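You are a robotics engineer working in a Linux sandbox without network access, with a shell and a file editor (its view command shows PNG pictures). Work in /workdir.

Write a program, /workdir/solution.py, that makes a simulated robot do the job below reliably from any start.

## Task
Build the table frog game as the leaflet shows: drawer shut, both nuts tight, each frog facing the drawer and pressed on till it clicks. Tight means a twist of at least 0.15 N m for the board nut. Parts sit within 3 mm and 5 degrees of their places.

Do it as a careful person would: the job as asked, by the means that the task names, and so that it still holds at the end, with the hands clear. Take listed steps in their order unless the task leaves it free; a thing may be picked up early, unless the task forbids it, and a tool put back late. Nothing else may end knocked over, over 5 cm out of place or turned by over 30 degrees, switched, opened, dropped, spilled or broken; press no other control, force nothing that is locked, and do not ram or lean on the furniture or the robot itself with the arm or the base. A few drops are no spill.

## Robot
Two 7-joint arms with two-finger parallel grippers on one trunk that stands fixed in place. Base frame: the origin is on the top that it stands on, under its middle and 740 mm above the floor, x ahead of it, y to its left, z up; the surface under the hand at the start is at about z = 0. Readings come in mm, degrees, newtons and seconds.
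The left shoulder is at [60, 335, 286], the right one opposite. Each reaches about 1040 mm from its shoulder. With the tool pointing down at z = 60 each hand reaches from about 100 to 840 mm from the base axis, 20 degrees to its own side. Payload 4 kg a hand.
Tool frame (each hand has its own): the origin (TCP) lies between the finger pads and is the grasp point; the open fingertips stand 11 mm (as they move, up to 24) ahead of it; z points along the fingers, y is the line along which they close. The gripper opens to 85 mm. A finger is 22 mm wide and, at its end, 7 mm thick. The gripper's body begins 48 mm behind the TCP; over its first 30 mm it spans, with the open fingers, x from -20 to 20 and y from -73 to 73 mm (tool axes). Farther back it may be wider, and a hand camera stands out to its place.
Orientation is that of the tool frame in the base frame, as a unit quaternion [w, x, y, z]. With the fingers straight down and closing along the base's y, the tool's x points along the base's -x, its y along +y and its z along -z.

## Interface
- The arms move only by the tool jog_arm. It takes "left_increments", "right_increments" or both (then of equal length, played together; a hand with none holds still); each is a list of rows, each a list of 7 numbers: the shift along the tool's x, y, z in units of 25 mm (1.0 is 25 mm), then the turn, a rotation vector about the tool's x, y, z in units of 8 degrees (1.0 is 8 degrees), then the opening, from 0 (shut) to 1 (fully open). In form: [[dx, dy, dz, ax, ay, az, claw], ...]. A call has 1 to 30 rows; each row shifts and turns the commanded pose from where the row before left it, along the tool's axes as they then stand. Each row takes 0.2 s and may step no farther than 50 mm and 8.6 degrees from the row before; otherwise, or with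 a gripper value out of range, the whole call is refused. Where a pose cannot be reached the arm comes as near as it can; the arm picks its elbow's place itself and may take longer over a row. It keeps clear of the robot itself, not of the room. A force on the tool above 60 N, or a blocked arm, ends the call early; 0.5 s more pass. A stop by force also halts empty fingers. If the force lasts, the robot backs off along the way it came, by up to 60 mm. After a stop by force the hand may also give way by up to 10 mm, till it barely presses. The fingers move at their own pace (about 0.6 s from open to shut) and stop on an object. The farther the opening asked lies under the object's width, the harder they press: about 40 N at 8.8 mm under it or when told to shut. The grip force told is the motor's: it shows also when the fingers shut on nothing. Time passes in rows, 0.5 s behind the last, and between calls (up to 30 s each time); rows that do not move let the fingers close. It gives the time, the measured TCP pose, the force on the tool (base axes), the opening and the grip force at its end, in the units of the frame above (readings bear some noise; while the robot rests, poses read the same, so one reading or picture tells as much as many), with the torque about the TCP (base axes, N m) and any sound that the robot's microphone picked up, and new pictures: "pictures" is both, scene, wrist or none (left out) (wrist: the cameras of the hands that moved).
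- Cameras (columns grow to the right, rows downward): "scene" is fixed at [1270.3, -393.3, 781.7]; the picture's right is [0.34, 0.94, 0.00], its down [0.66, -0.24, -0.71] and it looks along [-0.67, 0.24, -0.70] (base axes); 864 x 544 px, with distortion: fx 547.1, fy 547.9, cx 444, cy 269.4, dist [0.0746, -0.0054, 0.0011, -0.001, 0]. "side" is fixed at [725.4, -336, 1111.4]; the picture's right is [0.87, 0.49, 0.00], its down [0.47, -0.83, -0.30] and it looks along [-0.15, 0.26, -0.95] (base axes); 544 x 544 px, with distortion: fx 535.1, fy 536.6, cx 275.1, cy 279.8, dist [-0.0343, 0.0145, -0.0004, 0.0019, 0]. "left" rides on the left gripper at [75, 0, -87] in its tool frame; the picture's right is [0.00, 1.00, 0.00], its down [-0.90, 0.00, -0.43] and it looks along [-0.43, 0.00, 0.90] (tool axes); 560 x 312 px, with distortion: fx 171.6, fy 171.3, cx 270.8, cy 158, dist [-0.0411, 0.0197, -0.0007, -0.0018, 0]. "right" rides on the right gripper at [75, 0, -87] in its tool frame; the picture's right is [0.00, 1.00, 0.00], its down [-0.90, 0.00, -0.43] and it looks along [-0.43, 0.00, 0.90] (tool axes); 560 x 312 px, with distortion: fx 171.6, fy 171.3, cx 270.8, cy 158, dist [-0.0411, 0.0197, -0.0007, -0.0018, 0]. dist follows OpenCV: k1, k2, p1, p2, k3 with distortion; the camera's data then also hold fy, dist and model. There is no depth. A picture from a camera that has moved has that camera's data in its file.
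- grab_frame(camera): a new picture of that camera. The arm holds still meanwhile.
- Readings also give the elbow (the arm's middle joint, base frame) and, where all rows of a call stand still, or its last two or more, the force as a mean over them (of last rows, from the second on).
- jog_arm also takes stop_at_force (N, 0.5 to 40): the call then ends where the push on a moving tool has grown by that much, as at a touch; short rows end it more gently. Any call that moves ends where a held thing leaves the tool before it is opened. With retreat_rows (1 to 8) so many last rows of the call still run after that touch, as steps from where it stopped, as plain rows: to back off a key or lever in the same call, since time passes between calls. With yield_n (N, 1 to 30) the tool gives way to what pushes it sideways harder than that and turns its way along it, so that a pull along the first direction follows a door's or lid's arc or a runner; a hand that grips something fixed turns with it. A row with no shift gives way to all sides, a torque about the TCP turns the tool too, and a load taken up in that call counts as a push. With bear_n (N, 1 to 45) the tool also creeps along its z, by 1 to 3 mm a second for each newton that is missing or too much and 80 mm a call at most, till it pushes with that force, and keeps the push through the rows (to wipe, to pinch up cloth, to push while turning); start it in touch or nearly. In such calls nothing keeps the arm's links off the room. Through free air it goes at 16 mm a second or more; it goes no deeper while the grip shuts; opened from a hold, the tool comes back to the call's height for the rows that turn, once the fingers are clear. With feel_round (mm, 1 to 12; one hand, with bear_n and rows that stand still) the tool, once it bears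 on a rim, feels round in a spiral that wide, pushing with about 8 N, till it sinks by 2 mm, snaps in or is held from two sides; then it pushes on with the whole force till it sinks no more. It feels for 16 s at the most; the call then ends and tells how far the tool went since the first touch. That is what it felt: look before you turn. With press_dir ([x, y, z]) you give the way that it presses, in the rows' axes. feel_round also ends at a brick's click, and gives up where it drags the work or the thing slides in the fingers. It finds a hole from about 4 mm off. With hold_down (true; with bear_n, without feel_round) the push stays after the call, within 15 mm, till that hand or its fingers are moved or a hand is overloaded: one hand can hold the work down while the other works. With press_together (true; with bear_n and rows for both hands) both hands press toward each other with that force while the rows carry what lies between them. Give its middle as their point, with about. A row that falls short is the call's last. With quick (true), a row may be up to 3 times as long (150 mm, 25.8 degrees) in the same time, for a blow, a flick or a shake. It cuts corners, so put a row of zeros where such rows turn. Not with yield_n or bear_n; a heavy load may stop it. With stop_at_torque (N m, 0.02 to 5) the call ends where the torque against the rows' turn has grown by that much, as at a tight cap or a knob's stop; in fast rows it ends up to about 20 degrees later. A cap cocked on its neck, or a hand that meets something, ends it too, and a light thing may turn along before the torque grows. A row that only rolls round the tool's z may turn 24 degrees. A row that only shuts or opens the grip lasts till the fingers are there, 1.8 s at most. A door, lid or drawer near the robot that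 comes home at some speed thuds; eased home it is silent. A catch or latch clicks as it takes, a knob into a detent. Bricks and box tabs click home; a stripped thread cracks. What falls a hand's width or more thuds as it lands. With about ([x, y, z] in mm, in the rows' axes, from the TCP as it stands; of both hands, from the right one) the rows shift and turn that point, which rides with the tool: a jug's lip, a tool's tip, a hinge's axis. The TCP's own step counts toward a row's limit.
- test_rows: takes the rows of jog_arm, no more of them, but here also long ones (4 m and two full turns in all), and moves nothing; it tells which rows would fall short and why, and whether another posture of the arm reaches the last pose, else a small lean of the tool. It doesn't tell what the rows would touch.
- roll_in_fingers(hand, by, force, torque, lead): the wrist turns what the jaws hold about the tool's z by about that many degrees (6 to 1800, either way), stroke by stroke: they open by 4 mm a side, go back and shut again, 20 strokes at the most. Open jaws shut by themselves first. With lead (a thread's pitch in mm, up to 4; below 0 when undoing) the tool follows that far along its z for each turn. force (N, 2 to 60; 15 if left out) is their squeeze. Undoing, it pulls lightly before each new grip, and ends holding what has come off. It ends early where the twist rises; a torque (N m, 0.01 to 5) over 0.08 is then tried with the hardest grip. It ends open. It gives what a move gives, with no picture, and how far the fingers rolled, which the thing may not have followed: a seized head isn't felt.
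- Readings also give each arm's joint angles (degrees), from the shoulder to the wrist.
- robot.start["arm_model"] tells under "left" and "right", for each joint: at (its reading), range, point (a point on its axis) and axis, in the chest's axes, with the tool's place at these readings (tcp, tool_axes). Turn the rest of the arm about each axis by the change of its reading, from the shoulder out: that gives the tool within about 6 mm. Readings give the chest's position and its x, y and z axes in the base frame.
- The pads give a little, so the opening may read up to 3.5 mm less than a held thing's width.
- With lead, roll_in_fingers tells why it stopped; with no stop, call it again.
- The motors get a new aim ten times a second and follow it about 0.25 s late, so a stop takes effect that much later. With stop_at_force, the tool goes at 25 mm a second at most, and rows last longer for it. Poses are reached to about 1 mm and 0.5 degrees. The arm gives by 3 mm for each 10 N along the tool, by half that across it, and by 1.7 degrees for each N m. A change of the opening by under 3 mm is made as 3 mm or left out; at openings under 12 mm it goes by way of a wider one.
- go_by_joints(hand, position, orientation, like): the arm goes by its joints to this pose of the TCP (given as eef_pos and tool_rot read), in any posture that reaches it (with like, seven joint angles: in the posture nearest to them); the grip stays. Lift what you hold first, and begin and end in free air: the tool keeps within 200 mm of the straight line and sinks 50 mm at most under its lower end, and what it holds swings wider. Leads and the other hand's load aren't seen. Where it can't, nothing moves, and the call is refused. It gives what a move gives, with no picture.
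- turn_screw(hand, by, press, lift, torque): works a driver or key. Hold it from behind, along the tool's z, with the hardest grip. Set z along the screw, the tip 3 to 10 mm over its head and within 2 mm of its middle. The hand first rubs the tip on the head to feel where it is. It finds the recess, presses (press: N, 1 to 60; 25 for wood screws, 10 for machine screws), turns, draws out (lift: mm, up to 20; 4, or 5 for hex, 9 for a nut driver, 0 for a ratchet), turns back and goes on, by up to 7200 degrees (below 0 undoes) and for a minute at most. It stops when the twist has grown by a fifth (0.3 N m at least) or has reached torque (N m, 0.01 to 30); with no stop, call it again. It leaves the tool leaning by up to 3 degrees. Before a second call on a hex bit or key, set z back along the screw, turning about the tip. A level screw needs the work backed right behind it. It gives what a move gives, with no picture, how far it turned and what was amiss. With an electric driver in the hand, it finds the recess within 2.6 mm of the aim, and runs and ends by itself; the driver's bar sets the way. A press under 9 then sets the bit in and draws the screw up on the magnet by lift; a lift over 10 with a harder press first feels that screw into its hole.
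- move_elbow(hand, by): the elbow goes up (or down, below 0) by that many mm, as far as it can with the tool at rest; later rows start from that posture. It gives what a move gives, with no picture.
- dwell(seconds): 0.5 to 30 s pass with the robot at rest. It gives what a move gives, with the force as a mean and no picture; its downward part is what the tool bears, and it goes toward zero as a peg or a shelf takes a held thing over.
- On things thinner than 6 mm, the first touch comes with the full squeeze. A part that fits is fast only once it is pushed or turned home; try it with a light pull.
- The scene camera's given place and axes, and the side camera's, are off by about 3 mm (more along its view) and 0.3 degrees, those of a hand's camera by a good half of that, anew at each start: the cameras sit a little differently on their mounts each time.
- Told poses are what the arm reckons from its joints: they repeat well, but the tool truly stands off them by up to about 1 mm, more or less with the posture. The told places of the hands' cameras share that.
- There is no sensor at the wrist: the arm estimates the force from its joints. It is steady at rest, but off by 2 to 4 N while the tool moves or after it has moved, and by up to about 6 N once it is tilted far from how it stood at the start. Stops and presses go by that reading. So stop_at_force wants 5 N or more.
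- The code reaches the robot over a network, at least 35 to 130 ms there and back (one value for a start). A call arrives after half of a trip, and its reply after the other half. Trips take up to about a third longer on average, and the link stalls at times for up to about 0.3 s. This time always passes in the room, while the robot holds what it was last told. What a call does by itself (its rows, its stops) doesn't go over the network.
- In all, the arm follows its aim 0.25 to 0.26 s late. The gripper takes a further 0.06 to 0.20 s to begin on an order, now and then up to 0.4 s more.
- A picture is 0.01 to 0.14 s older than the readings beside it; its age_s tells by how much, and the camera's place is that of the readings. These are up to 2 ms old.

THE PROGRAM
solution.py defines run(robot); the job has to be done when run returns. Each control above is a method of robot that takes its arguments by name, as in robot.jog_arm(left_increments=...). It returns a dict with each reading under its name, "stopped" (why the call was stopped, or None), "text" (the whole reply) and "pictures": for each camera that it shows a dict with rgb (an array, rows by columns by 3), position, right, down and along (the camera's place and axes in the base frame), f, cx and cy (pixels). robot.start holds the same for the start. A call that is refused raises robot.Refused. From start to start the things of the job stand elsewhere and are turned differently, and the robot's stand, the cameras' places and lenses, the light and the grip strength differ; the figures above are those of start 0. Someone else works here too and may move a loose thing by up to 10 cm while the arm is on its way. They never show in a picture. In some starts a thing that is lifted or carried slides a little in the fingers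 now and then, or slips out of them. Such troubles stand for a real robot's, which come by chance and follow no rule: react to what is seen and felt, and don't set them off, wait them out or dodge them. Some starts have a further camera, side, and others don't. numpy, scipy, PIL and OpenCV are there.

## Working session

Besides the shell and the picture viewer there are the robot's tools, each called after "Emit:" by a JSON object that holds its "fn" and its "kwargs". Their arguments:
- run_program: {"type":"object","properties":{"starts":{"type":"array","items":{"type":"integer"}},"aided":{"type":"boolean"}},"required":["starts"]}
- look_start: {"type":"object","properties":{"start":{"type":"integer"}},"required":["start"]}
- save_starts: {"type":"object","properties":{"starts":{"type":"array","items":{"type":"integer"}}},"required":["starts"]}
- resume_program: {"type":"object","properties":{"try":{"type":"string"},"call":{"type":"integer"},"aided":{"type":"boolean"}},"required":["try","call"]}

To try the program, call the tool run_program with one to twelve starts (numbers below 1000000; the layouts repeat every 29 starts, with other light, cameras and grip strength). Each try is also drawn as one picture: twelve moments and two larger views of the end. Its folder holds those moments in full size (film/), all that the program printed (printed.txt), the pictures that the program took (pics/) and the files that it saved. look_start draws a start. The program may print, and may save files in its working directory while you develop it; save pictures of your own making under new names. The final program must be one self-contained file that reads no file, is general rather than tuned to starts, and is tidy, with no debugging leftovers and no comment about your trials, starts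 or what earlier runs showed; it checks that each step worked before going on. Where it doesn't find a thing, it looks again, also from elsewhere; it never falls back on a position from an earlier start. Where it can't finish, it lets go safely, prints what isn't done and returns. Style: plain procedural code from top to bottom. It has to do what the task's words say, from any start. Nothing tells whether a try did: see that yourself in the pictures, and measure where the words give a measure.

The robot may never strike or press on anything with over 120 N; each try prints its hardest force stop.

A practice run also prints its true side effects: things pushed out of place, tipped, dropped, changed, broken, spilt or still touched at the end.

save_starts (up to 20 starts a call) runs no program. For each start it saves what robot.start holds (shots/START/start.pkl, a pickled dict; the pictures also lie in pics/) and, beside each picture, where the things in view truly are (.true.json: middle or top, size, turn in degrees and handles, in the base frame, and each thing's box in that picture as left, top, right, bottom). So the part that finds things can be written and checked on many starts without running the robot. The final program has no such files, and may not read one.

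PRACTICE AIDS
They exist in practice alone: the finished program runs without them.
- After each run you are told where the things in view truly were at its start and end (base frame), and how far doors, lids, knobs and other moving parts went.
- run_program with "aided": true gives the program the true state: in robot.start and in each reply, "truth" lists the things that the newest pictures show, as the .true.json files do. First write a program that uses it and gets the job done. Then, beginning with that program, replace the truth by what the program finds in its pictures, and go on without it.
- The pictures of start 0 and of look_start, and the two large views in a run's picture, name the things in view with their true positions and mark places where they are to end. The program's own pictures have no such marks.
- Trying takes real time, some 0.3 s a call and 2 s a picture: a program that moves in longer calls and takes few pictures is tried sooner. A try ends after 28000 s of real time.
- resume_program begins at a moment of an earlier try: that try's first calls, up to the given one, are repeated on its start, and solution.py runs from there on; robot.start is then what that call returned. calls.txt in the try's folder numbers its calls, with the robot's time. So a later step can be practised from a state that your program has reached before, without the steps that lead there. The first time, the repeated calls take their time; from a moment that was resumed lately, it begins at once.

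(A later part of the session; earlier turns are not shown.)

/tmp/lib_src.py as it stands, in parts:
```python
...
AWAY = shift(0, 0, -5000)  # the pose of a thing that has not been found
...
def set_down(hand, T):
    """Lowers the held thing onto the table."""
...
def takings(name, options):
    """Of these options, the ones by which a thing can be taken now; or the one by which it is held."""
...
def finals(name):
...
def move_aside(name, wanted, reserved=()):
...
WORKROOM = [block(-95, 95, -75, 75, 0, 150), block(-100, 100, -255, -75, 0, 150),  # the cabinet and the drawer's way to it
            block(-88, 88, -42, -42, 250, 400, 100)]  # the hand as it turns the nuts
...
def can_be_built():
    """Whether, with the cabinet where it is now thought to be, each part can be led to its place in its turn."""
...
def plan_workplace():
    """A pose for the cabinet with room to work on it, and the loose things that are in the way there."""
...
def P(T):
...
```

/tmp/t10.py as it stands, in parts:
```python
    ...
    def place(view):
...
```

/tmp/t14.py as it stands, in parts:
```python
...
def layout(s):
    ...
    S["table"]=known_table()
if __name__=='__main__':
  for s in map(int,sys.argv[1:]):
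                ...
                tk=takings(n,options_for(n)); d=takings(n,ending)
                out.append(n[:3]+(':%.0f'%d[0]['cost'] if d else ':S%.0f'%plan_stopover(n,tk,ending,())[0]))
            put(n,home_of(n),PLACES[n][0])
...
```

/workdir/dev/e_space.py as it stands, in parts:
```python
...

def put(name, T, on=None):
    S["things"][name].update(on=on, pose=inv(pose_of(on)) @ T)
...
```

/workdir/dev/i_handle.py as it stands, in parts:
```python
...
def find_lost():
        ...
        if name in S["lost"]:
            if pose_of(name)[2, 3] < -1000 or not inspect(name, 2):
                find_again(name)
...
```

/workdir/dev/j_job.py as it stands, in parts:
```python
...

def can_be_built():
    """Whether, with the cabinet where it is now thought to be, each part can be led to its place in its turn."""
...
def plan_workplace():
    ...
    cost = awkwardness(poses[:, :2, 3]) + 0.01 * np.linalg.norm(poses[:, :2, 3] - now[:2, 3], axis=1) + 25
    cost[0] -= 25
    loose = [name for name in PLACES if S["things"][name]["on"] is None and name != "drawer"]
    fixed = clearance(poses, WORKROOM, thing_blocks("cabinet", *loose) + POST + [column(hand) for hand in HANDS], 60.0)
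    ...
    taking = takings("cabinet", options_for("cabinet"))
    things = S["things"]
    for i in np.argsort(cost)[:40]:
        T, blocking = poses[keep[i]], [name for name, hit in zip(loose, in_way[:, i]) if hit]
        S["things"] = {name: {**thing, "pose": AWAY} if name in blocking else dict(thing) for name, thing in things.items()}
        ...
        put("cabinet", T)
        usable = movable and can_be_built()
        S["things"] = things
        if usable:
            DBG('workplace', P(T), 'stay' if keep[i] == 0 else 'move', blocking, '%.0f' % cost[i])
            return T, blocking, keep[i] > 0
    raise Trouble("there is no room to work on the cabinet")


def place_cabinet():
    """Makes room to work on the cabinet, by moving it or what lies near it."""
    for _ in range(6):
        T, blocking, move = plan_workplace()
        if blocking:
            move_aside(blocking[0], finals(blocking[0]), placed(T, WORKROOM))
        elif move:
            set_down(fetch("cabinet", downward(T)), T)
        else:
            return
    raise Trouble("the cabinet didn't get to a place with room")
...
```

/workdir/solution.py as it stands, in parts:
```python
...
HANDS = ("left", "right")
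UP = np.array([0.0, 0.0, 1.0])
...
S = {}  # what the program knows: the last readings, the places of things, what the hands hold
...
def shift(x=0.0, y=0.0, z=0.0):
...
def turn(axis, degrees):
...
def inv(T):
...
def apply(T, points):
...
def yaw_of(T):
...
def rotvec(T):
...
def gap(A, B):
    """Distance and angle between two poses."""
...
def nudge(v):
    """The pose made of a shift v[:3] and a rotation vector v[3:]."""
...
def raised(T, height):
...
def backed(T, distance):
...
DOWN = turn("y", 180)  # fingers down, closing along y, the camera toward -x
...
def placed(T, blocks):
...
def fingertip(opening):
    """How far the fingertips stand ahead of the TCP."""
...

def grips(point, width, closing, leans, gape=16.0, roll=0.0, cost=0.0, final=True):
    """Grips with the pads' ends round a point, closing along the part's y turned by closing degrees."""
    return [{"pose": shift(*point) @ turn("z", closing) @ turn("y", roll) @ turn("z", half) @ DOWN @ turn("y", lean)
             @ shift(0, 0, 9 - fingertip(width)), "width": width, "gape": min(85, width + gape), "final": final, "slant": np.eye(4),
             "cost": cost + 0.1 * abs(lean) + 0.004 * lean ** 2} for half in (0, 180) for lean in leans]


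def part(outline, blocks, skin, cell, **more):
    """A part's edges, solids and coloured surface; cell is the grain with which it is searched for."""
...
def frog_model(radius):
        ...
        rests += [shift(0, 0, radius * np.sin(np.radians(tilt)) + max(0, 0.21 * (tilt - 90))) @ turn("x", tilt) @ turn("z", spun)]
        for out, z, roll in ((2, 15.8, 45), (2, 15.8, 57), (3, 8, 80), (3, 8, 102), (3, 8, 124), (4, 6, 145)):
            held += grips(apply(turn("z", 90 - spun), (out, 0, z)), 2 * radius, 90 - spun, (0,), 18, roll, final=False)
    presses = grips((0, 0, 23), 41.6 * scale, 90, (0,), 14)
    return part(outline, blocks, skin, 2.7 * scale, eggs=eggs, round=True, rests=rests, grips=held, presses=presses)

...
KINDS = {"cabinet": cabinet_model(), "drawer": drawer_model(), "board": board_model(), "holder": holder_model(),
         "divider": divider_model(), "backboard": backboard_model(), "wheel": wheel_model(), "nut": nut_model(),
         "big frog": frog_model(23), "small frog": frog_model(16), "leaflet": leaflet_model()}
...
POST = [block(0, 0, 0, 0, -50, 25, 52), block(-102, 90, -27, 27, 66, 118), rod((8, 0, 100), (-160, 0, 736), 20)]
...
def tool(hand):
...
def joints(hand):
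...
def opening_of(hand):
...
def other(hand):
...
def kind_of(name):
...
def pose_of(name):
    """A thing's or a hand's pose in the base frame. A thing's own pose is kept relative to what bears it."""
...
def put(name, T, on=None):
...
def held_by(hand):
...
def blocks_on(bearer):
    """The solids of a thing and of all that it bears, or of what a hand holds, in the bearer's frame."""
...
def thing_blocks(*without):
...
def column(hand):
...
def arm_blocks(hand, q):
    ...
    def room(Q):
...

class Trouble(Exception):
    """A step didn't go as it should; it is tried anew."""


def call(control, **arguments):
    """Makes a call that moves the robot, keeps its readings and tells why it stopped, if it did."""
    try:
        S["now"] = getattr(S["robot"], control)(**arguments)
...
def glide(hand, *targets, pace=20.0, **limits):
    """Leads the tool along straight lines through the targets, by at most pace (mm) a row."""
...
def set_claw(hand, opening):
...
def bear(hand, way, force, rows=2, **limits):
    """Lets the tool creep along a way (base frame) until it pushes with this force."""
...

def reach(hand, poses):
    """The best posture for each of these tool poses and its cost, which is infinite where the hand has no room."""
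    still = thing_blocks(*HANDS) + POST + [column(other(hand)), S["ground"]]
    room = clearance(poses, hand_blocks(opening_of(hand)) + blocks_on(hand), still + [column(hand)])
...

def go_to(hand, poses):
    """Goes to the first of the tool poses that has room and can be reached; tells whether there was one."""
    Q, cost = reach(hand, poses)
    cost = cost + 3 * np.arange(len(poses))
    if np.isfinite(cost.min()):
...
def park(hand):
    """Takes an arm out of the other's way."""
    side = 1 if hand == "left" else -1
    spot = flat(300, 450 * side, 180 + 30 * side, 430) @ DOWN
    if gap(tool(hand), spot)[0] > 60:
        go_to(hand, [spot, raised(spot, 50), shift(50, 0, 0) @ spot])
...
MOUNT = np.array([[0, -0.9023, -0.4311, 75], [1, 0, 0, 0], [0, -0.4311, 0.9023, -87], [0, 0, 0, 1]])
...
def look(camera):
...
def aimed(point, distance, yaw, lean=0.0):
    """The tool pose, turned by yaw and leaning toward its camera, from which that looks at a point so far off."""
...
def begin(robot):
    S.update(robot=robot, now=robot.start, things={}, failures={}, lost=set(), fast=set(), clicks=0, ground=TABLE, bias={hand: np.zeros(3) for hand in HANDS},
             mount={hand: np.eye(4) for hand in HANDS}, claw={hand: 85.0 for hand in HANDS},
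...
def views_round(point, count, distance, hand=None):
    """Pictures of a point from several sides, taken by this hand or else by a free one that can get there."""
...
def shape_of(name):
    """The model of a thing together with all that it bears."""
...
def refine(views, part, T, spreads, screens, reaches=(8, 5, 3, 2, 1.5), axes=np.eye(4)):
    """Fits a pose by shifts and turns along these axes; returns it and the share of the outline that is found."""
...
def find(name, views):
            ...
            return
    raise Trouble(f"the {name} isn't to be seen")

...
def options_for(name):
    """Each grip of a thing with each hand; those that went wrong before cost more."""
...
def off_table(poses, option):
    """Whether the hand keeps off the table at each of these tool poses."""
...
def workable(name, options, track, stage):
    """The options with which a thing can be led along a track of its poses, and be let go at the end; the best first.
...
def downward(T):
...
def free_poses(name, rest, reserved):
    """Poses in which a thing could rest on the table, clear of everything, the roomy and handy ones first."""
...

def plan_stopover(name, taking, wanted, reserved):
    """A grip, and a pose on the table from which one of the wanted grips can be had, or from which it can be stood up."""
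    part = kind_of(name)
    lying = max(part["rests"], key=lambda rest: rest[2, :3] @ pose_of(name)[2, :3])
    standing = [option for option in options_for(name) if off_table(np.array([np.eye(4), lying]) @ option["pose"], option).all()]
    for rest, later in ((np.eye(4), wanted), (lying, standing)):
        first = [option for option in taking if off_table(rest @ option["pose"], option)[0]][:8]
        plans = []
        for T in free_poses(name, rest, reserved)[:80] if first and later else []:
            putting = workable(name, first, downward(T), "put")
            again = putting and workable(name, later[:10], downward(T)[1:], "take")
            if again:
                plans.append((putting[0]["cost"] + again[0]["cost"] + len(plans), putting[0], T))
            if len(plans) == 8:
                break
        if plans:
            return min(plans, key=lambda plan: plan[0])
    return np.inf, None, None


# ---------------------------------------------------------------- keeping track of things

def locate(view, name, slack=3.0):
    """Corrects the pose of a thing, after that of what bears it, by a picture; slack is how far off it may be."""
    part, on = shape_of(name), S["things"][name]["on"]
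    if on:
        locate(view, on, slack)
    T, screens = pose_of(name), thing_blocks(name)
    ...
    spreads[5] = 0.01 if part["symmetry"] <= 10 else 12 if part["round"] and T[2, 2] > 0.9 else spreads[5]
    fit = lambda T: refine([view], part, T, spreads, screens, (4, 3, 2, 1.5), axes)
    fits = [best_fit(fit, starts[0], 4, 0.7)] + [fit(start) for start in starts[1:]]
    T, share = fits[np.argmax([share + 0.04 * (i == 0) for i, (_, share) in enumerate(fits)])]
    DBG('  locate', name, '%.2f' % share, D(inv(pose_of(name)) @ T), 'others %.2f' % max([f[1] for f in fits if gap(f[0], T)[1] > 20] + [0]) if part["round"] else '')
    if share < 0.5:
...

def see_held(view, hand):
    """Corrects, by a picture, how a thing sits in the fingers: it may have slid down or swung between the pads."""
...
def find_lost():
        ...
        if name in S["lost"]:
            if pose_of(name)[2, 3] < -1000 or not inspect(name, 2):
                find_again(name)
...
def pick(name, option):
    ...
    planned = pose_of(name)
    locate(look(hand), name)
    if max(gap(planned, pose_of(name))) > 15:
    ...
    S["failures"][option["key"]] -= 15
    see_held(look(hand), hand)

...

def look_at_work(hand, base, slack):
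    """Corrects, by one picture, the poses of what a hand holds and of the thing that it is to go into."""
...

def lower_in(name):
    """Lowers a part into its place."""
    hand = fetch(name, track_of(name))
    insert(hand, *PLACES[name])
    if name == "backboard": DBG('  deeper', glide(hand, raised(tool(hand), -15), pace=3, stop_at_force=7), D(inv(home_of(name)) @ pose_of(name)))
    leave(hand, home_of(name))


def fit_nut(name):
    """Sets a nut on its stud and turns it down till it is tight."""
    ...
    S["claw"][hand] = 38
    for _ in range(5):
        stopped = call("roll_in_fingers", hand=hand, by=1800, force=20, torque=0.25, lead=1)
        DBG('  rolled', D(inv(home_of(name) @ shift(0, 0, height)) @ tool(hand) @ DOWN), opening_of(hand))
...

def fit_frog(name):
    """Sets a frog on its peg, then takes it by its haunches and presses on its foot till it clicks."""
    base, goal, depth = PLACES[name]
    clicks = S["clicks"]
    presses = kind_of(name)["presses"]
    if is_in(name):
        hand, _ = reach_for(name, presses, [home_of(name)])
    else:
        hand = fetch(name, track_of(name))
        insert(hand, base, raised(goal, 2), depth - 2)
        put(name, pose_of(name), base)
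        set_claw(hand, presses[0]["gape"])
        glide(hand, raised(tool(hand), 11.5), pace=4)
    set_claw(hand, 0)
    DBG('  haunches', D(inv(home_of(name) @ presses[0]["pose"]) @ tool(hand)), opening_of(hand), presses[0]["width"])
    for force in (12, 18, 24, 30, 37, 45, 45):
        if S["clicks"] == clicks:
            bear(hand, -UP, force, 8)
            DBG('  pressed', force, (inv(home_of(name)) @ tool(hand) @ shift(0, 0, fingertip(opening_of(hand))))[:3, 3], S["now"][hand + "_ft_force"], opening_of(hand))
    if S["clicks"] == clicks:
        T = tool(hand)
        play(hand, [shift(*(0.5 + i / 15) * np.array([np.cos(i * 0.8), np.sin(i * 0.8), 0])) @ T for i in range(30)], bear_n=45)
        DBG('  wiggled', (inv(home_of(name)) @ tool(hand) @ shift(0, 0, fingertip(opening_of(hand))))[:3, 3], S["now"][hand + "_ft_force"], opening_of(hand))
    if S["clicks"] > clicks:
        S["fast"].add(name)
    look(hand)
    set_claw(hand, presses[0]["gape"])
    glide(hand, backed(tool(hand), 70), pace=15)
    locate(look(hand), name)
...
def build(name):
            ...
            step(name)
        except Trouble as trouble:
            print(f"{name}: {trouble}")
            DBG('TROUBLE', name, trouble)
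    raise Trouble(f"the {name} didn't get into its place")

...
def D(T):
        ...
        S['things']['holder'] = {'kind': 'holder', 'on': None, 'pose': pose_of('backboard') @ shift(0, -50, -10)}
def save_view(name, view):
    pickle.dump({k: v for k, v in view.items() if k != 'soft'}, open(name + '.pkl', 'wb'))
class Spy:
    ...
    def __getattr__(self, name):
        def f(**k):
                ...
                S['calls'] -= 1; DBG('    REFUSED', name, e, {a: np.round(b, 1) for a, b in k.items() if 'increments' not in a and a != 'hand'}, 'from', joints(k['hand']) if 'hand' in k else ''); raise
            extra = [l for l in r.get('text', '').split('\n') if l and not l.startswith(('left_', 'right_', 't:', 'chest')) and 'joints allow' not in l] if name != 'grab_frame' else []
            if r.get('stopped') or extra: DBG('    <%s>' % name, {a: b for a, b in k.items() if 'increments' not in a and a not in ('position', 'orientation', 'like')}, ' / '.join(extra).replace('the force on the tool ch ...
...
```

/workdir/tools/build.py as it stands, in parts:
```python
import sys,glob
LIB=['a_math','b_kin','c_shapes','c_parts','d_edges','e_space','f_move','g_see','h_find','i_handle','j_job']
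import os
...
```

```bash
cd /workdir && df -h . | tail -1 && cp -r dev /tmp/dev_bak3 && cat > /tmp/e1.py <<'E'
exec(open('/workdir/tools/ed.py').read())
# --- grips
redef('c_parts','grips','''
def grips(point, width, closing, leans, gape=16.0, roll=0.0, cost=0.0, final=True):
    """Grips with the pads' ends round a point, closing along the part's y turned by closing degrees."""
    return [{"pose": shift(*point) @ turn("z", closing) @ turn("y", roll) @ turn("z", half) @ DOWN @ turn("y", lean)
             @ shift(0, 0, 9 - fingertip(width)), "width": width, "gape": min(85, width + gape), "final": final,
             "slant": np.eye(4), "tipped": np.eye(4), "cost": cost + 0.1 * abs(lean) + 0.004 * lean ** 2}
            for half in (0, 180) for lean in leans]
''')
sub('c_parts','''        for out, z, roll in ((2, 15.8, 45), (2, 15.8, 57), (3, 8, 80), (3, 8, 102), (3, 8, 124), (4, 6, 145)):
            held += grips(apply(turn("z", 90 - spun), (out, 0, z)), 2 * radius, 90 - spun, (0,), 18, roll, final=False)
    presses = grips((0, 0, 23), 41.6 * scale, 90, (0,), 14)
''','''        edge = turn("z", 90 - spun) @ shift(-radius)  # it is stood up by its foot, and let go while it still leans on this edge
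        for out, z, roll, lean in ((3, 9.5, 68, 30), (3, 9, 78, 26), (3, 8, 102, 0), (3, 8, 124, 0), (4, 6, 145, 0)):
            held += [{**grip, "tipped": edge @ turn("y", -lean) @ inv(edge)}
                     for grip in grips(apply(edge, (radius + out, 0, z)), 2 * radius, 90 - spun, (0,), 18, roll, final=False)]
    presses = grips((0, 0, 23), 36 * scale, 90, (0, -12, 12), 16)
''')
redef('i_handle','plan_stopover','''
def plan_stopover(name, taking, wanted, reserved):
    """A grip, and a pose on the table from which one of the wanted grips can be had, or from which it can be stood up."""
    lying = max(kind_of(name)["rests"], key=lambda rest: rest[2, :3] @ pose_of(name)[2, :3])
    standing = [o for o in options_for(name) if off_table(np.array([o["tipped"], lying]) @ o["pose"], o).all()]
    for rest, later, first in ((np.eye(4), wanted, taking), (lying, standing, [{**o, "tipped": np.eye(4)} for o in taking])):
        first = [{**o, "pose": o["tipped"] @ o["pose"]} for o in first if off_table(rest @ o["tipped"] @ o["pose"], o)[0]][:8]
        plans = []
        for T in free_poses(name, rest, reserved)[:80] if first and later else []:
            putting = workable(name, first, downward(T), "put")
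            again = putting and workable(name, later[:10], downward(T)[1:], "take")
            if again:
                best = putting[0]
                plans.append((best["cost"] + again[0]["cost"] + len(plans), {**best, "pose": inv(best["tipped"]) @ best["pose"]}, T @ best["tipped"]))
            if len(plans) == 8:
                break
        if plans:
            return min(plans, key=lambda plan: plan[0])
    return np.inf, None, None
''')
# --- several views
sub('i_handle','''def locate(view, name, slack=3.0):
    """Corrects the pose of a thing, after that of what bears it, by a picture; slack is how far off it may be."""''','''def locate(views, name, slack=3.0):
    """Corrects the pose of a thing, after that of what bears it, by pictures; slack is how far off it may be."""''')
sub('i_handle','locate(view, on, slack)','locate(views, on, slack)')
sub('i_handle','refine([view], part, T, spreads, screens, (4, 3, 2, 1.5), axes)','refine(views, part, T, spreads, screens, (4, 3, 2, 1.5), axes)')
sub('i_handle',"""'others %.2f' % max([f[1] for f in fits if gap(f[0], T)[1] > 20] + [0]) if part["round"] else '')""","""'others %.2f' % max([f[1] for f in fits if gap(f[0], T)[1] > 20] + [0]) if part["round"] else '', len(views), ERR(name, T))""")
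redef('i_handle','inspect','''
def inspect(name):
    """Corrects the pose of a thing by pictures from two sides; tells whether one of them at least shows it there."""
    views = views_round(apply(pose_of(name), kind_of(name)["middle"]), 2, 200 if kind_of(name)["cell"] > 3 else 160)
    for some in [views] + [[view] for view in views]:
        lost = set(S["lost"])
        try:
            locate(some, name)
            return True
        except Trouble:
            S["lost"] = lost
    return False
''')
redef('i_handle','see_held','''
def see_held(views, hand):
    """Corrects, by pictures, how a thing sits in the fingers: it may have slid down or swung between the pads."""
    name = held_by(hand)
    part, grip = kind_of(name), S["things"][name]["grip"]["pose"]
    seat = S["things"][name]["pose"] @ grip
    seat = seat if part["round"] else nudge([seat[0, 3], 0, seat[2, 3], 0, rotvec(seat)[1], 0])
    axes = tool(hand) @ shift(0, 0, fingertip(opening_of(hand)) - 8)
    axes = axes @ turn("y", np.degrees(np.arctan2(-axes[2, 0], -axes[2, 2])))
    spreads = [len(views), 0.5, 4, 0.5 if part["round"] else 1.5, 4, 0.01 if part["symmetry"] <= 10 else 8 if part["round"] else 1.5]
    part = {**part, "middle": apply(inv(pose_of(name)), axes[:3, 3])}
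    fits = [refine(views, part, raised(tool(hand) @ start @ inv(grip), -down), spreads, thing_blocks(name), axes=axes)
            for start in (seat, np.eye(4)) for down in (0, 5, 10)]
    T, share = fits[np.argmax([share + 0.03 * (i == 0) for i, (_, share) in enumerate(fits)])]
    DBG('  held', name, '%.2f' % share, D(grip @ inv(inv(T) @ tool(hand))), D(inv(tool(hand)) @ T @ grip), len(views), ERR(name, T))
    if share > 0.45:
        put(name, T, hand)
''')
sub('i_handle',"D(grip @ inv(inv(T) @ tool(hand))), ","")
sub('i_handle','not inspect(name, 2)','not inspect(name)')
for f in ('i_handle','j_job'):
    sub(f,'locate(look(hand), name)','locate([look(hand)], name)',0)
sub('i_handle','see_held(look(hand), hand)','see_held([look(hand)], hand)',0)
redef('i_handle','look_at_work','''
def watch(hand):
    """A hand's own camera sees a plate in its fingers edge on: brings the other hand to where it sees the face."""
    T = pose_of(held_by(hand))
    busy = arm_blocks(hand, joints(hand)) + placed(tool(hand), blocks_on(hand))
    poses = [aimed(T[:3, 3] - 20 * UP, distance, yaw_of(T) + face + aside, lean)
             for aside in (0, -20, 20, -40, 40, -55, 55) for distance, lean in ((270, -30), (330, -25)) for face in (90, 270)]
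    S["watched"] = go_to(other(hand), poses, busy + placed(shift(0, 0, -75), busy))
    DBG('  watch', S["watched"], D(inv(T) @ tool(other(hand)) @ MOUNT))


def look_at_work(hand, base, slack):
    """Corrects, by pictures, the poses of what a hand holds and of the thing that it is to go into."""
    view = look(hand)
    see_held([view], hand)
    locate([view], base, slack)
    if S["watched"]:
        second = look(other(hand))
        T, share = refine([second], shape_of(base), pose_of(base), [2, 2, 2, 0.2, 0.2, 0.3], thing_blocks(base), (4, 3, 2, 1.5))
        DBG('  witness', '%.2f' % share, D(inv(pose_of(base)) @ T))
        see_held([view, {**second, "pose": pose_of(base) @ inv(T) @ second["pose"]}], hand)
''')
sub('i_handle','''        see_held([look(hand)], hand)
        DBG('  inserted',''','''        look_at_work(hand, base, 1) if S["watched"] else see_held([look(hand)], hand)
        DBG('  inserted',''')
sub('f_move','''def reach(hand, poses):
    """The best posture for each of these tool poses and its cost, which is infinite where the hand has no room."""
    still = thing_blocks(*HANDS) + POST + [column(other(hand)), S["ground"]]''','''def reach(hand, poses, more=()):
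    """The best posture for each of these tool poses and its cost, which is infinite where the hand has no room."""
    still = thing_blocks(*HANDS) + POST + [column(other(hand)), S["ground"], *more]''')
sub('f_move','def go_to(hand, poses):','def go_to(hand, poses, more=()):')
sub('f_move','Q, cost = reach(hand, poses)\n    cost = cost + 3','Q, cost = reach(hand, poses, more)\n    cost = cost + 3')
sub('f_move','''    side = 1 if hand == "left" else -1
''','''    side = 1 if hand == "left" else -1
    S["watched"] = False
''')
sub('f_move','''class Trouble(Exception):
    """A step didn't go as it should; it is tried anew."""
''','''class Trouble(Exception):
    """A step didn't go as it should; it is tried anew."""


class Stuck(Exception):
    """The job can't go on."""
''')
sub('g_see','clicks=0,','clicks=0, watched=False,')
sub('h_find','raise Trouble(f"the {name} isn\'t to be seen")','raise Stuck(f"the {name} isn\'t to be seen")')
redef('j_job','lower_in','''
def lower_in(name):
    """Lowers a part into its place."""
    hand = fetch(name, track_of(name))
    if name == "backboard":
        watch(hand)
    insert(hand, *PLACES[name])
    leave(hand, home_of(name))
''')
redef('j_job','fit_frog','''
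def fit_frog(name):
    """Sets a frog on its peg; once it is seen there, takes it by its body, turns it to the front and presses it on."""
    base, goal, depth = PLACES[name]
    if name not in S["fast"] and not (is_in(name) and gap(pose_of(name), home_of(name))[0] < 3):
        hand = fetch(name, track_of(name))
        insert(hand, base, raised(goal, 2), depth - 2)
        leave(hand, home_of(name))
    else:
        askew = yaw_of(inv(home_of(name)) @ pose_of(name))
        taken = home_of(name) @ turn("z", askew)
        righted = taken @ turn("z", -np.clip(askew, -50, 50))
        hand, grip = reach_for(name, kind_of(name)["presses"], [righted, taken])
        set_claw(hand, 0)
        DBG('  body', '%.1f' % askew, D(inv(taken @ grip) @ tool(hand)), opening_of(hand))
        glide(hand, tool(hand) @ inv(taken @ grip) @ righted @ grip, stop_at_torque=0.3)
        put(name, righted, base)
        clicks = S["clicks"]
        for force in (20, 30, 38, 45, 45):
            if name not in S["fast"] and abs(askew) < 5:
                bear(hand, -UP, force, 8)
                DBG('  pressed', force, (inv(home_of(name)) @ tool(hand) @ shift(0, 0, fingertip(opening_of(hand))))[:3, 3], S["now"][hand + "_ft_force"], opening_of(hand))
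                if S["clicks"] > clicks:
                    S["fast"].add(name)
        set_claw(hand, kind_of(name)["presses"][0]["gape"])
        glide(hand, backed(tool(hand), 70), pace=15)
    S["lost"].add(name)
''')
sub('j_job','for _ in range(5):\n        try:','for _ in range(9):\n        try:')
sub('j_job','''    raise Trouble(f"the {name} didn't get into its place")''','''    raise Stuck(f"the {name} didn't get into its place")''')
sub('t8','except Trouble as t','except (Trouble, Stuck) as t')
sub('x_dbg',"""            extra = [""","""            if r.get('truth'): S['truth'] = r['truth']
            extra = [""")
sub('x_dbg',"def save_view(","""CENTRE = {'cabinet': (0, 0, 40), 'backboard': (0, 0, 64), 'divider': (0, 0, 15.5), 'drawer': (0, 0, 19), 'board': (0, 0, 18.5), 'wheel': (0, 0, 12.7), 'nut': (0, 0, 6.5), 'big frog': (0, -1.7, 28), 'small frog': (0, -1.2, 21.5), 'holder': (0, 0, 11)}
def ERR(name, T):
    kind = S['things'][name]['kind']; c = apply(T, CENTRE.get(kind, (0, 0, 0)))
    ts = [t for t in S.get('truth', []) if TRUE_KIND[t['name']] == kind]
    if not ts: return ''
    t = min(ts, key=lambda t: np.linalg.norm(c - t['centre']))
    e = c - t['centre']; dy = (yaw_of(T) - t['yaw'] + KINDS[kind]['symmetry'] / 2) % KINDS[kind]['symmetry'] - KINDS[kind]['symmetry'] / 2
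    dt = np.degrees(np.arccos(np.clip(T[2, 2], -1, 1))) - t['tilt']
    return 'ERR%s %.1f %.1f %.1f y%.1f t%.1f' % ('!' if np.abs(e).max() > 2.5 or (kind not in ('nut',) and t['tilt'] < 20 and abs(dy) > 3) else '', *e, dy, dt)
def save_view(""")
E
python3 /tmp/e1.py && python3 tools/build.py x_dbg t8 t9 && python3 -c "import ast;ast.parse(open('solution.py').read())" && (time python3 /tmp/t14.py 0 1 5 8 14 20) 2>&1 | grep -v workplace
```

```text
/dev/vda        252G  3.6G   78G   5% /
    0 3.2s dra:S86 div:46 div:59 boa:18 nut:43 nut:32 sma:86 big:S61 whe:36 bac:38
    1 3.3s dra:S103 div:43 div:61 boa:13 nut:31 nut:30 sma:Sinf sma:121 big:S60 whe:35 bac:26
    5 3.0s dra:S110 div:45 div:65 boa:18 nut:S65 nut:30 sma:Sinf sma:S58 big:S69 whe:34 bac:19
    8 3.1s dra:S100 div:40 div:60 boa:16 nut:46 nut:36 sma:S58 sma:Sinf big:76 whe:31 bac:20
    14 3.2s dra:79 div:37 div:56 boa:17 nut:34 nut:29 sma:S28 sma:S60 big:89 whe:Sinf bac:15
    20 3.0s dra:S79 div:49 div:62 boa:13 nut:28 nut:32 sma:S35 sma:S57 big:S55 whe:52 bac:25

real	1m17.908s
user	1m13.739s
sys	0m3.330s
```

```bash
cd /workdir && cat > /tmp/t15.py <<'E'
import sys; args=sys.argv[1:]; sys.argv=sys.argv[:1]
exec(open('/tmp/t14.py').read().split("if __name__")[0])
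for a in args:
    s,target=a.split(':'); s=int(s)
    layout(s); T,bl,mv=plan_workplace()
    for b in bl: put(b,AWAY)
    put('cabinet',T)
    for n in PLACES:
        if n==target:
            ending=workable(n,finals(n),track_of(n),'put'); tk=takings(n,options_for(n))
            print(s,n,P(pose_of(n)),'ending',[(o['key'][1:],round(o['cost'])) for o in ending[:6]],'taking',[(o['key'][1:],round(o['cost'])) for o in tk[:6]])
            print('  near', [(m,P(pose_of(m))) for m in S['things'] if m!=n and np.linalg.norm(pose_of(m)[:2,3]-pose_of(n)[:2,3])<230 and S['things'][m]['on'] is None])
            break
        put(n,home_of(n),PLACES[n][0])
E
python3 /tmp/t15.py "1:small frog 1" "5:small frog 1" "8:small frog 2" "14:wheel" | cut -c1-330
```

```text
   0.0 c0 workplace [450.0 -50.0 0.0 | yaw 60.0 tilt 0.0] move [] 30
1 small frog 1 [305.5 -106.4 15.9 | yaw 43.0 tilt 85.0] ending [(('right', 0), 21), (('left', 0), 23), (('right', 4), 26), (('right', 2), 26), (('left', 2), 28), (('left', 4), 29)] taking []
  near [('cabinet', '[450.0 -50.0 0.0 | yaw 60.0 tilt 0.0]'), ('big frog', '[351.4 -236.9 22.9 | yaw 100.0 tilt 85.0]'), ('small frog 2', '[143.0 -239.7 15.9 | yaw 25.0 tilt 85.0]')]
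   0.0 c0 workplace [500.0 0.0 0.0 | yaw 105.0 tilt 0.0] move [] 31
5 small frog 1 [436.3 -131.7 15.9 | yaw -130.0 tilt 85.0] ending [(('right', 0), 22), (('left', 0), 26), (('right', 4), 27), (('right', 2), 27), (('right', 7), 29), (('left', 2), 30)] taking []
  near [('cabinet', '[500.0 0.0 0.0 | yaw 105.0 tilt 0.0]'), ('wheel', '[288.0 -264.0 0.0 | yaw -84.0 tilt 0.0]'), ('big frog', '[398.5 -258.9 22.9 | yaw -44.0 tilt 85.0]'), ('small frog 2', '[443.2 -221.6 15.9 | yaw 78.0 tilt 85.0]')]
   0.0 c0 workplace [475.0 75.0 0.0 | yaw 90.0 tilt 0.0] move [] 41
8 small frog 2 [460.1 -50.4 15.9 | yaw 69.0 tilt 85.0] ending [(('left', 0), 21), (('left', 2), 25), (('left', 4), 26), (('right', 0), 26), (('left', 7), 29), (('left', 6), 31)] taking []
  near [('cabinet', '[475.0 75.0 0.0 | yaw 90.0 tilt 0.0]'), ('wheel', '[467.0 -159.0 0.0 | yaw -170.0 tilt 0.0]'), ('big frog', '[318.0 -143.5 22.9 | yaw -140.0 tilt 85.0]'), ('holder', '[616.0 -152.0 0.0 | yaw 5.0 tilt 0.0]')]
   0.0 c0 workplace [400.0 -100.0 0.0 | yaw 15.0 tilt 0.0] move [] 29
14 wheel [539.0 -94.0 0.0 | yaw -62.0 tilt 0.0] ending [(('right', 6), 17), (('right', 7), 17), (('right', 2), 19), (('left', 3), 19), (('right', 3), 20), (('left', 6), 22)] taking []
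  near [('cabinet', '[400.0 -100.0 0.0 | yaw 15.0 tilt 0.0]'), ('holder', '[661.5 -143.6 0.0 | yaw -18.0 tilt 0.0]')]
```

```bash
cd /workdir && cat > /tmp/e2.py <<'E'
exec(open('/workdir/tools/ed.py').read())
redef('j_job','can_be_built','''
def hindrances():
    """With the cabinet where it is now thought to be: how many parts no grip would get at in their turn.

    It is infinite if a part couldn't be led to its place."""
    count = 0
    for name, (base, _, _) in PLACES.items():
        options = workable(name, finals(name), track_of(name), "put")
        if not options or (name == "backboard" and is_found(name) and not takings(name, options)):
            return np.inf
        count += is_found(name) and not takings(name, options_for(name))
        put(name, home_of(name), base)
    return count
''')
sub('j_job','''    things = S["things"]
    for i in np.argsort(cost)[:40]:
''','''    things, plans = S["things"], []
    for i in np.argsort(cost)[:40]:
        if plans and (len(plans) == 8 or cost[i] > min(plans)[0]):
            break
''')
sub('j_job','''        usable = movable and can_be_built()
        S["things"] = things
        if usable:
            DBG('workplace', P(T), 'stay' if keep[i] == 0 else 'move', blocking, '%.0f' % cost[i])
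            return T, blocking, keep[i] > 0
    raise Trouble("there is no room to work on the cabinet")
''','''        hindered = hindrances() if movable else np.inf
        S["things"] = things
        if np.isfinite(hindered):
            plans.append((cost[i] + 40 * hindered, keep[i], T, blocking))
    if not plans:
        raise Trouble("there is no room to work on the cabinet")
    _, index, T, blocking = min(plans)
    DBG('workplace', P(T), 'stay' if index == 0 else 'move', blocking, ['%.0f' % plan[0] for plan in plans])
    return T, blocking, index > 0
''')
sub('j_job','''    for _ in range(6):
        T, blocking, move = plan_workplace()
        if blocking:
            move_aside(blocking[0], finals(blocking[0]), placed(T, WORKROOM))
        elif move:
            set_down(fetch("cabinet", downward(T)), T)
''','''    for _ in range(6):
        T, blocking, move = plan_workplace()
        if blocking:
            move_aside(blocking[0], finals(blocking[0]), placed(T, WORKROOM))
        elif move:
            set_down(fetch("cabinet", downward(T)), T)
            S["bother"] += 20
''')
sub('j_job','+ 25\n    cost[0] -= 25','\n    cost[1:] += S["bother"]')
sub('j_job','axis=1) \n','axis=1)\n')
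sub('g_see','clicks=0,','clicks=0, bother=25,')
sub('e_space','def put(name','''def is_found(name):
    return pose_of(name)[2, 3] > -1000


def put(name''')
sub('h_find','if pose_of(name)[2, 3] < -1000 or','if not is_found(name) or')
sub('i_handle','if pose_of(name)[2, 3] < -1000 or','if not is_found(name) or')
E
python3 /tmp/e2.py && python3 tools/build.py x_dbg t8 t9 && (time python3 /tmp/t14.py 1 5 8 14) 2>&1
```

```text
   0.0 c0 workplace [450.0 0.0 0.0 | yaw 30.0 tilt 0.0] move [] ['70', '31']
    1 10.1s dra:S97 div:44 div:62 boa:13 nut:28 nut:30 sma:S55 sma:125 big:93 whe:35 bac:23
   0.0 c0 workplace [525.0 0.0 0.0 | yaw 105.0 tilt 0.0] move [] ['71', '32']
    5 9.5s dra:S117 div:46 div:66 boa:19 nut:S64 nut:31 sma:75 sma:S62 big:S75 whe:34 bac:19
   0.0 c0 workplace [675.0 75.0 0.0 | yaw -90.0 tilt 0.0] move [] ['81', '60']
    8 8.5s dra:S80 div:51 div:70 boa:20 nut:50 nut:36 sma:S66 sma:S28 big:S70 whe:S49 bac:47
   0.0 c0 workplace [400.0 -100.0 0.0 | yaw 180.0 tilt 0.0] move [] ['69', '33']
    14 7.6s dra:61 div:37 div:55 boa:18 nut:30 nut:28 sma:S29 sma:S55 big:106 whe:S74 bac:16

real	1m15.989s
user	1m13.654s
sys	0m2.233s
```

Emit:
{"fn": "run_program", "kwargs": {"starts": [0,2,4,7,20,3], "aided": true}}

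```text
start 0: the program ran to its end; ended at 1295 s after 643 calls; force stops 0; side effects: frog board is still touched; picture: runs/022_start0/film.png
truly, at the start (base frame, mm): frog game cabinet middle [471.0, 63.0, 40.0], turned 19.0 degrees; lane drawer middle [917.0, -156.0, 19.0], turned -53.0 degrees; lane divider middle [668.0, 13.0, 26.0], turned -22.0 degrees; lane divider middle [687.0, 59.0, 26.0], turned -22.0 degrees; painted backboard middle [706.0, 105.0, 74.0], turned -22.0 degrees; hole board middle [212.0, 103.0, 19.0], turned -12.0 degrees; mill wheel middle [561.0, -141.0, 13.0], turned -63.0 degrees; board nut middle [308.0, -33.0, 7.0], turned 28.0 degrees; board nut middle [346.0, -221.0, 7.0], turned 62.0 degrees; big brass frog middle [409.0, -207.0, 19.0], turned 114.0 degrees; small brass frog middle [408.0, -121.0, 14.0], turned -92.0 degrees; small brass frog middle [175.0, -116.0, 14.0], turned -78.0 degrees; leaflet middle [434.0, 321.0, 133.0], turned 4.0 degrees; board holder middle [687.0, 59.0, 11.0], turned -22.0 degrees
truly, at the end (base frame, mm): frog game cabinet middle [475.0, 99.0, 40.0], turned -9.0 degrees; lane drawer middle [472.0, 73.0, 30.0], turned -9.0 degrees; lane divider middle [449.0, 94.0, 32.0], turned 81.0 degrees; lane divider middle [501.0, 84.0, 47.0], turned 82.0 degrees; painted backboard middle [710.0, 115.0, 74.0], turned -22.0 degrees; hole board middle [477.0, 75.0, 97.0], turned -7.0 degrees; mill wheel middle [561.0, -141.0, 13.0], turned -63.0 degrees; board nut middle [308.0, -33.0, 7.0], turned 28.0 degrees; board nut middle [346.0, -221.0, 7.0], turned 62.0 degrees; big brass frog middle [409.0, -207.0, 19.0], turned 114.0 degrees; small brass frog middle [254.0,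 -82.0, 22.0], turned 19.0 degrees; small brass frog middle [175.0, -116.0, 14.0], turned -78.0 degrees; board holder middle [688.0, 60.0, 11.0], turned -22.0 degrees; leaflet middle [434.0, 321.0, 133.0], turned 4.0 degrees
divider 2: the divider 2 doesn't go into the drawer
divider 2: the divider 2 doesn't go into the drawer
divider 2: the divider 2 doesn't go into the drawer
divider 2: the divider 2 doesn't go into the drawer
divider 2: the divider 2 doesn't go into the drawer
divider 2: the divider 2 doesn't go into the drawer
board: the board doesn't go into the cabinet
board: the board doesn't go into the cabinet
board: the board doesn't go into the cabinet
board: the board doesn't go into the cabinet
board: the board doesn't go into the cabinet
board: the board doesn't go into the cabinet
board: the board doesn't go into the cabinet
board: the board doesn't go into the cabinet
board: the board doesn't go into the cabinet
GAVE UP the board didn't get into its place

start 2: the program ran to its end; ended at 974 s after 435 calls; force stops 0; side effects: none; picture: runs/022_start2/film.png
truly, at the start (base frame, mm): frog game cabinet middle [474.0, 34.0, 40.0], turned 180.0 degrees; lane drawer middle [907.0, -102.0, 19.0], turned 166.0 degrees; lane divider middle [666.0, -101.0, 26.0], turned -11.0 degrees; lane divider middle [675.0, -52.0, 26.0], turned -11.0 degrees; painted backboard middle [684.0, -3.0, 74.0], turned -11.0 degrees; hole board middle [209.0, 20.0, 19.0], turned 89.0 degrees; mill wheel middle [545.0, -284.0, 13.0], turned -64.0 degrees; board nut middle [66.0, 70.0, 7.0], turned 95.0 degrees; board nut middle [66.0, -167.0, 7.0], turned 21.0 degrees; big brass frog middle [266.0, -274.0, 19.0], turned 151.0 degrees; small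 brass frog middle [399.0, -84.0, 14.0], turned -162.0 degrees; small brass frog middle [-11.0, -110.0, 14.0], turned -156.0 degrees; leaflet middle [518.0, 271.0, 133.0], turned 10.0 degrees; board holder middle [675.0, -52.0, 11.0], turned -11.0 degrees
truly, at the end (base frame, mm): frog game cabinet middle [689.0, 4.0, 99.0], turned -117.0 degrees; lane drawer middle [655.0, 13.0, 93.0], turned -117.0 degrees; lane divider middle [677.0, 19.0, 72.0], turned -27.0 degrees; lane divider middle [664.0, -6.0, 115.0], turned -27.0 degrees; painted backboard middle [675.0, -62.0, 74.0], turned -30.0 degrees; hole board middle [209.0, 20.0, 19.0], turned 89.0 degrees; mill wheel middle [545.0, -284.0, 13.0], turned -64.0 degrees; board nut middle [66.0, 70.0, 7.0], turned 95.0 degrees; board nut middle [66.0, -167.0, 7.0], turned 21.0 degrees; big brass frog middle [266.0, -274.0, 19.0], turned 151.0 degrees; small brass frog middle [196.0, -159.0, 22.0], turned 85.0 degrees; small brass frog middle [-11.0, -110.0, 14.0], turned -156.0 degrees
drawer: the small frog 2 isn't where it was
divider 2: the divider 2 doesn't go into the drawer
divider 2: the cabinet isn't where it was
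divider 2: stopped (right hand): the arm was blocked; the commanded pose is now the measured one
divider 2: stopped (right hand): the arm was blocked; the commanded pose is now the measured one
divider 2: stopped (right hand): the arm was blocked (hand on something outside); the commanded pose is now the measured one
divider 2: the divider 2 slipped out of the fingers
GAVE UP the cabinet isn't to be seen

start 4: the program ran to its end; ended at 1086 s after 496 calls; force stops 0; side effects: frog board is still touched; picture: runs/022_start4/film.png
truly, at the start (base frame, mm): frog game cabinet middle [453.0, 19.0, 40.0], turned 5.0 degrees; lane drawer middle [904.0, -52.0, 19.0], turned -11.0 degrees; lane divider middle [700.0, -75.0, 26.0], turned 7.0 degrees; lane divider middle [694.0, -26.0, 26.0], turned 7.0 degrees; painted backboard middle [688.0, 24.0, 74.0], turned 7.0 degrees; hole board middle [228.0, 50.0, 19.0], turned 92.0 degrees; mill wheel middle [486.0, -122.0, 13.0], turned -118.0 degrees; board nut middle [192.0, 242.0, 7.0], turned 158.0 degrees; board nut middle [114.0, 53.0, 7.0], turned 120.0 degrees; big brass frog middle [139.0, -245.0, 19.0], turned -128.0 degrees; small brass frog middle [433.0, 154.0, 14.0], turned 35.0 degrees; small brass frog middle [234.0, -193.0, 14.0], turned 177.0 degrees; leaflet middle [523.0, 312.0, 133.0], turned 7.0 degrees; board holder middle [694.0, -26.0, 11.0], turned 7.0 degrees
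truly, at the end (base frame, mm): frog game cabinet middle [438.0, 15.0, 40.0], turned 5.0 degrees; lane drawer middle [441.0, -10.0, 30.0], turned 5.0 degrees; lane divider middle [467.0, 7.0, 47.0], turned 95.0 degrees; painted backboard middle [687.0, 34.0, 74.0], turned 7.0 degrees; hole board middle [441.0, -4.0, 98.0], turned 0.0 degrees; mill wheel middle [290.0, -120.0, 13.0], turned -40.0 degrees; board nut middle [192.0, 242.0, 7.0], turned 158.0 degrees; board nut middle [114.0, 53.0, 7.0], turned 120.0 degrees; big brass frog middle [139.0, -245.0, 19.0], turned -128.0 degrees; small brass frog middle [433.0, 154.0, 14.0], turned 35.0 degrees; small brass frog middle [234.0, -193.0, 14.0], turned 177.0 degrees; board holder middle [694.0, -24.0, 11.0], turned 7.0 degrees; leaflet middle [523.0, 312.0, 133.0], turned 7.0 degrees
divider 2: the divider 2 doesn't go into the drawer
divider 2: the divider 2 doesn't go into the drawer
board: the board doesn't go into the cabinet
board: the board doesn't go into the cabinet
board: the board doesn't go into the cabinet
board: the cabinet isn't where it was
board: the board doesn't go into the cabinet
board: the board doesn't go into the cabinet
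board: the board doesn't go into the cabinet
board: the board doesn't go into the cabinet
board: the board doesn't go into the cabinet
GAVE UP the board didn't get into its place

start 7: the program ran to its end; ended at 1791 s after 731 calls; force stops 0; side effects: none; picture: runs/022_start7/film.png
truly, at the start (base frame, mm): frog game cabinet middle [432.0, 16.0, 40.0], turned 180.0 degrees; lane drawer middle [885.0, -67.0, 19.0], turned -69.0 degrees; lane divider middle [621.0, -45.0, 26.0], turned -8.0 degrees; lane divider middle [628.0, 5.0, 26.0], turned -8.0 degrees; painted backboard middle [635.0, 54.0, 74.0], turned -8.0 degrees; hole board middle [181.0, -36.0, 19.0], turned 12.0 degrees; mill wheel middle [498.0, -151.0, 13.0], turned -43.0 degrees; board nut middle [166.0, -206.0, 7.0], turned 167.0 degrees; board nut middle [164.0, 121.0, 7.0], turned 55.0 degrees; big brass frog middle [282.0, -286.0, 19.0], turned 85.0 degrees; small brass frog middle [386.0, -116.0, 14.0], turned 9.0 degrees; small brass frog middle [247.0, -160.0, 14.0], turned 106.0 degrees; leaflet middle [435.0, 231.0, 133.0], turned -3.0 degrees; board holder middle [628.0, 5.0, 11.0], turned -8.0 degrees
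truly, at the end (base frame, mm): frog game cabinet middle [430.0, -44.0, 40.0], turned 6.0 degrees; lane drawer middle [433.0, -70.0, 30.0], turned 6.0 degrees; lane divider middle [405.0, -56.0, 32.0], turned 96.0 degrees; lane divider middle [457.0, -50.0, 32.0], turned 96.0 degrees; painted backboard middle [423.0, 18.0, 126.0], turned 6.0 degrees; hole board middle [432.0, -56.0, 81.0], turned 7.0 degrees; mill wheel middle [436.0, -83.0, 91.0], turned -174.0 degrees; board nut middle [347.0, -96.0, 76.0], turned 161.0 degrees; board nut middle [522.0, -76.0, 76.0], turned 47.0 degrees; big brass frog middle [429.0, -26.0, 98.0], turned 7.0 degrees; small brass frog middle [369.0, -32.0, 92.0], turned 5.0 degrees; small brass frog middle [488.0, -19.0, 92.0], turned 6.0 degrees; leaflet middle [435.0, 231.0, 133.0], turned -3.0 degrees; board holder middle [628.0, 6.0, 11.0], turned -8.0 degrees
board: the cabinet isn't where it was
small frog 1: the small frog 1 slipped out of the fingers
small frog 1: the fingers didn't get hold of the small frog 1
small frog 1: the small frog 1 isn't where it was
small frog 1: the small frog 1 slipped out of the fingers
big frog: the big frog isn't where it was
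ALL DONE

start 20: the program ran to its end; ended at 1454 s after 573 calls; force stops 0; side effects: none; picture: runs/022_start20/film.png
truly, at the start (base frame, mm): frog game cabinet middle [417.0, -17.0, 40.0], turned 14.0 degrees; lane drawer middle [898.0, -73.0, 19.0], turned -103.0 degrees; lane divider middle [680.0, 4.0, 26.0], turned -27.0 degrees; lane divider middle [703.0, 48.0, 26.0], turned -27.0 degrees; painted backboard middle [726.0, 93.0, 74.0], turned -27.0 degrees; hole board middle [195.0, 42.0, 19.0], turned 0.0 degrees; mill wheel middle [109.0, -76.0, 13.0], turned -66.0 degrees; board nut middle [6.0, -153.0, 7.0], turned -72.0 degrees; board nut middle [169.0, 216.0, 7.0], turned 118.0 degrees; big brass frog middle [237.0, -151.0, 19.0], turned -39.0 degrees; small brass frog middle [148.0, -273.0, 14.0], turned -60.0 degrees; small brass frog middle [85.0, -171.0, 14.0], turned 173.0 degrees; leaflet middle [435.0, 324.0, 133.0], turned -9.0 degrees; board holder middle [703.0, 48.0, 11.0], turned -27.0 degrees
truly, at the end (base frame, mm): frog game cabinet middle [417.0, -17.0, 40.0], turned 13.0 degrees; lane drawer middle [422.0, -44.0, 30.0], turned 13.0 degrees; lane divider middle [393.0, -34.0, 32.0], turned 103.0 degrees; lane divider middle [443.0, -21.0, 32.0], turned 104.0 degrees; painted backboard middle [402.0, 44.0, 126.0], turned 13.0 degrees; hole board middle [419.0, -29.0, 81.0], turned 14.0 degrees; mill wheel middle [426.0, -55.0, 91.0], turned -166.0 degrees; board nut middle [341.0, -78.0, 76.0], turned -66.0 degrees; board nut middle [512.0, -37.0, 76.0], turned 119.0 degrees; big brass frog middle [412.0, 1.0, 98.0], turned 13.0 degrees; small brass frog middle [470.0, 16.0, 92.0], turned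 13.0 degrees; small brass frog middle [354.0, -13.0, 92.0], turned 14.0 degrees; leaflet middle [435.0, 324.0, 133.0], turned -9.0 degrees; board holder middle [703.0, 49.0, 11.0], turned -27.0 degrees
small frog 1: the small frog 1 isn't where it was
ALL DONE

start 3: the program ran to its end; ended at 1519 s after 576 calls; force stops 1, the hardest at 67 N; side effects: none; picture: runs/022_start3/film.png
truly, at the start (base frame, mm): frog game cabinet middle [569.0, -198.0, 40.0], turned 93.0 degrees; lane drawer middle [964.0, -139.0, 19.0], turned -83.0 degrees; lane divider middle [725.0, -108.0, 26.0], turned 0.0 degrees; lane divider middle [725.0, -58.0, 26.0], turned 0.0 degrees; painted backboard middle [725.0, -8.0, 74.0], turned 0.0 degrees; hole board middle [347.0, -9.0, 19.0], turned -69.0 degrees; mill wheel middle [393.0, -310.0, 13.0], turned 121.0 degrees; board nut middle [436.0, -231.0, 7.0], turned -13.0 degrees; board nut middle [326.0, -182.0, 7.0], turned -10.0 degrees; big brass frog middle [186.0, 118.0, 19.0], turned 41.0 degrees; small brass frog middle [421.0, -173.0, 14.0], turned -104.0 degrees; small brass frog middle [205.0, -1.0, 14.0], turned -1.0 degrees; leaflet middle [421.0, 289.0, 133.0], turned 5.0 degrees; board holder middle [725.0, -58.0, 11.0], turned 0.0 degrees
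truly, at the end (base frame, mm): frog game cabinet middle [521.0, 11.0, 40.0], turned -93.0 degrees; lane drawer middle [494.0, 12.0, 30.0], turned -93.0 degrees; lane divider middle [512.0, 37.0, 32.0], turned -3.0 degrees; painted backboard middle [584.0, 8.0, 126.0], turned -93.0 degrees; hole board middle [509.0, 11.0, 81.0], turned -93.0 degrees; mill wheel middle [482.0, 13.0, 91.0], turned -93.0 degrees; board nut middle [475.0, -75.0, 76.0], turned -135.0 degrees; board nut middle [484.0, 101.0, 76.0], turned -114.0 degrees; big brass frog middle [539.0, 10.0, 98.0], turned -93.0 degrees; small brass frog middle [536.0, -50.0, 92.0], turned -92.0 degrees; small brass frog middle [543.0, 70.0, 92.0], turned -93.0 degrees; board holder middle [725.0, -55.0, 11.0], turned 0.0 degrees; leaflet middle [421.0, 289.0, 133.0], turned 5.0 degrees
small frog 1: stopped (right hand): the force on the tool passed its limit at 67 N (the readings are from after the stop); the commanded pose is now the measured one
small frog 1: the cabinet isn't where it was
big frog: the big frog isn't where it was
ALL DONE
```

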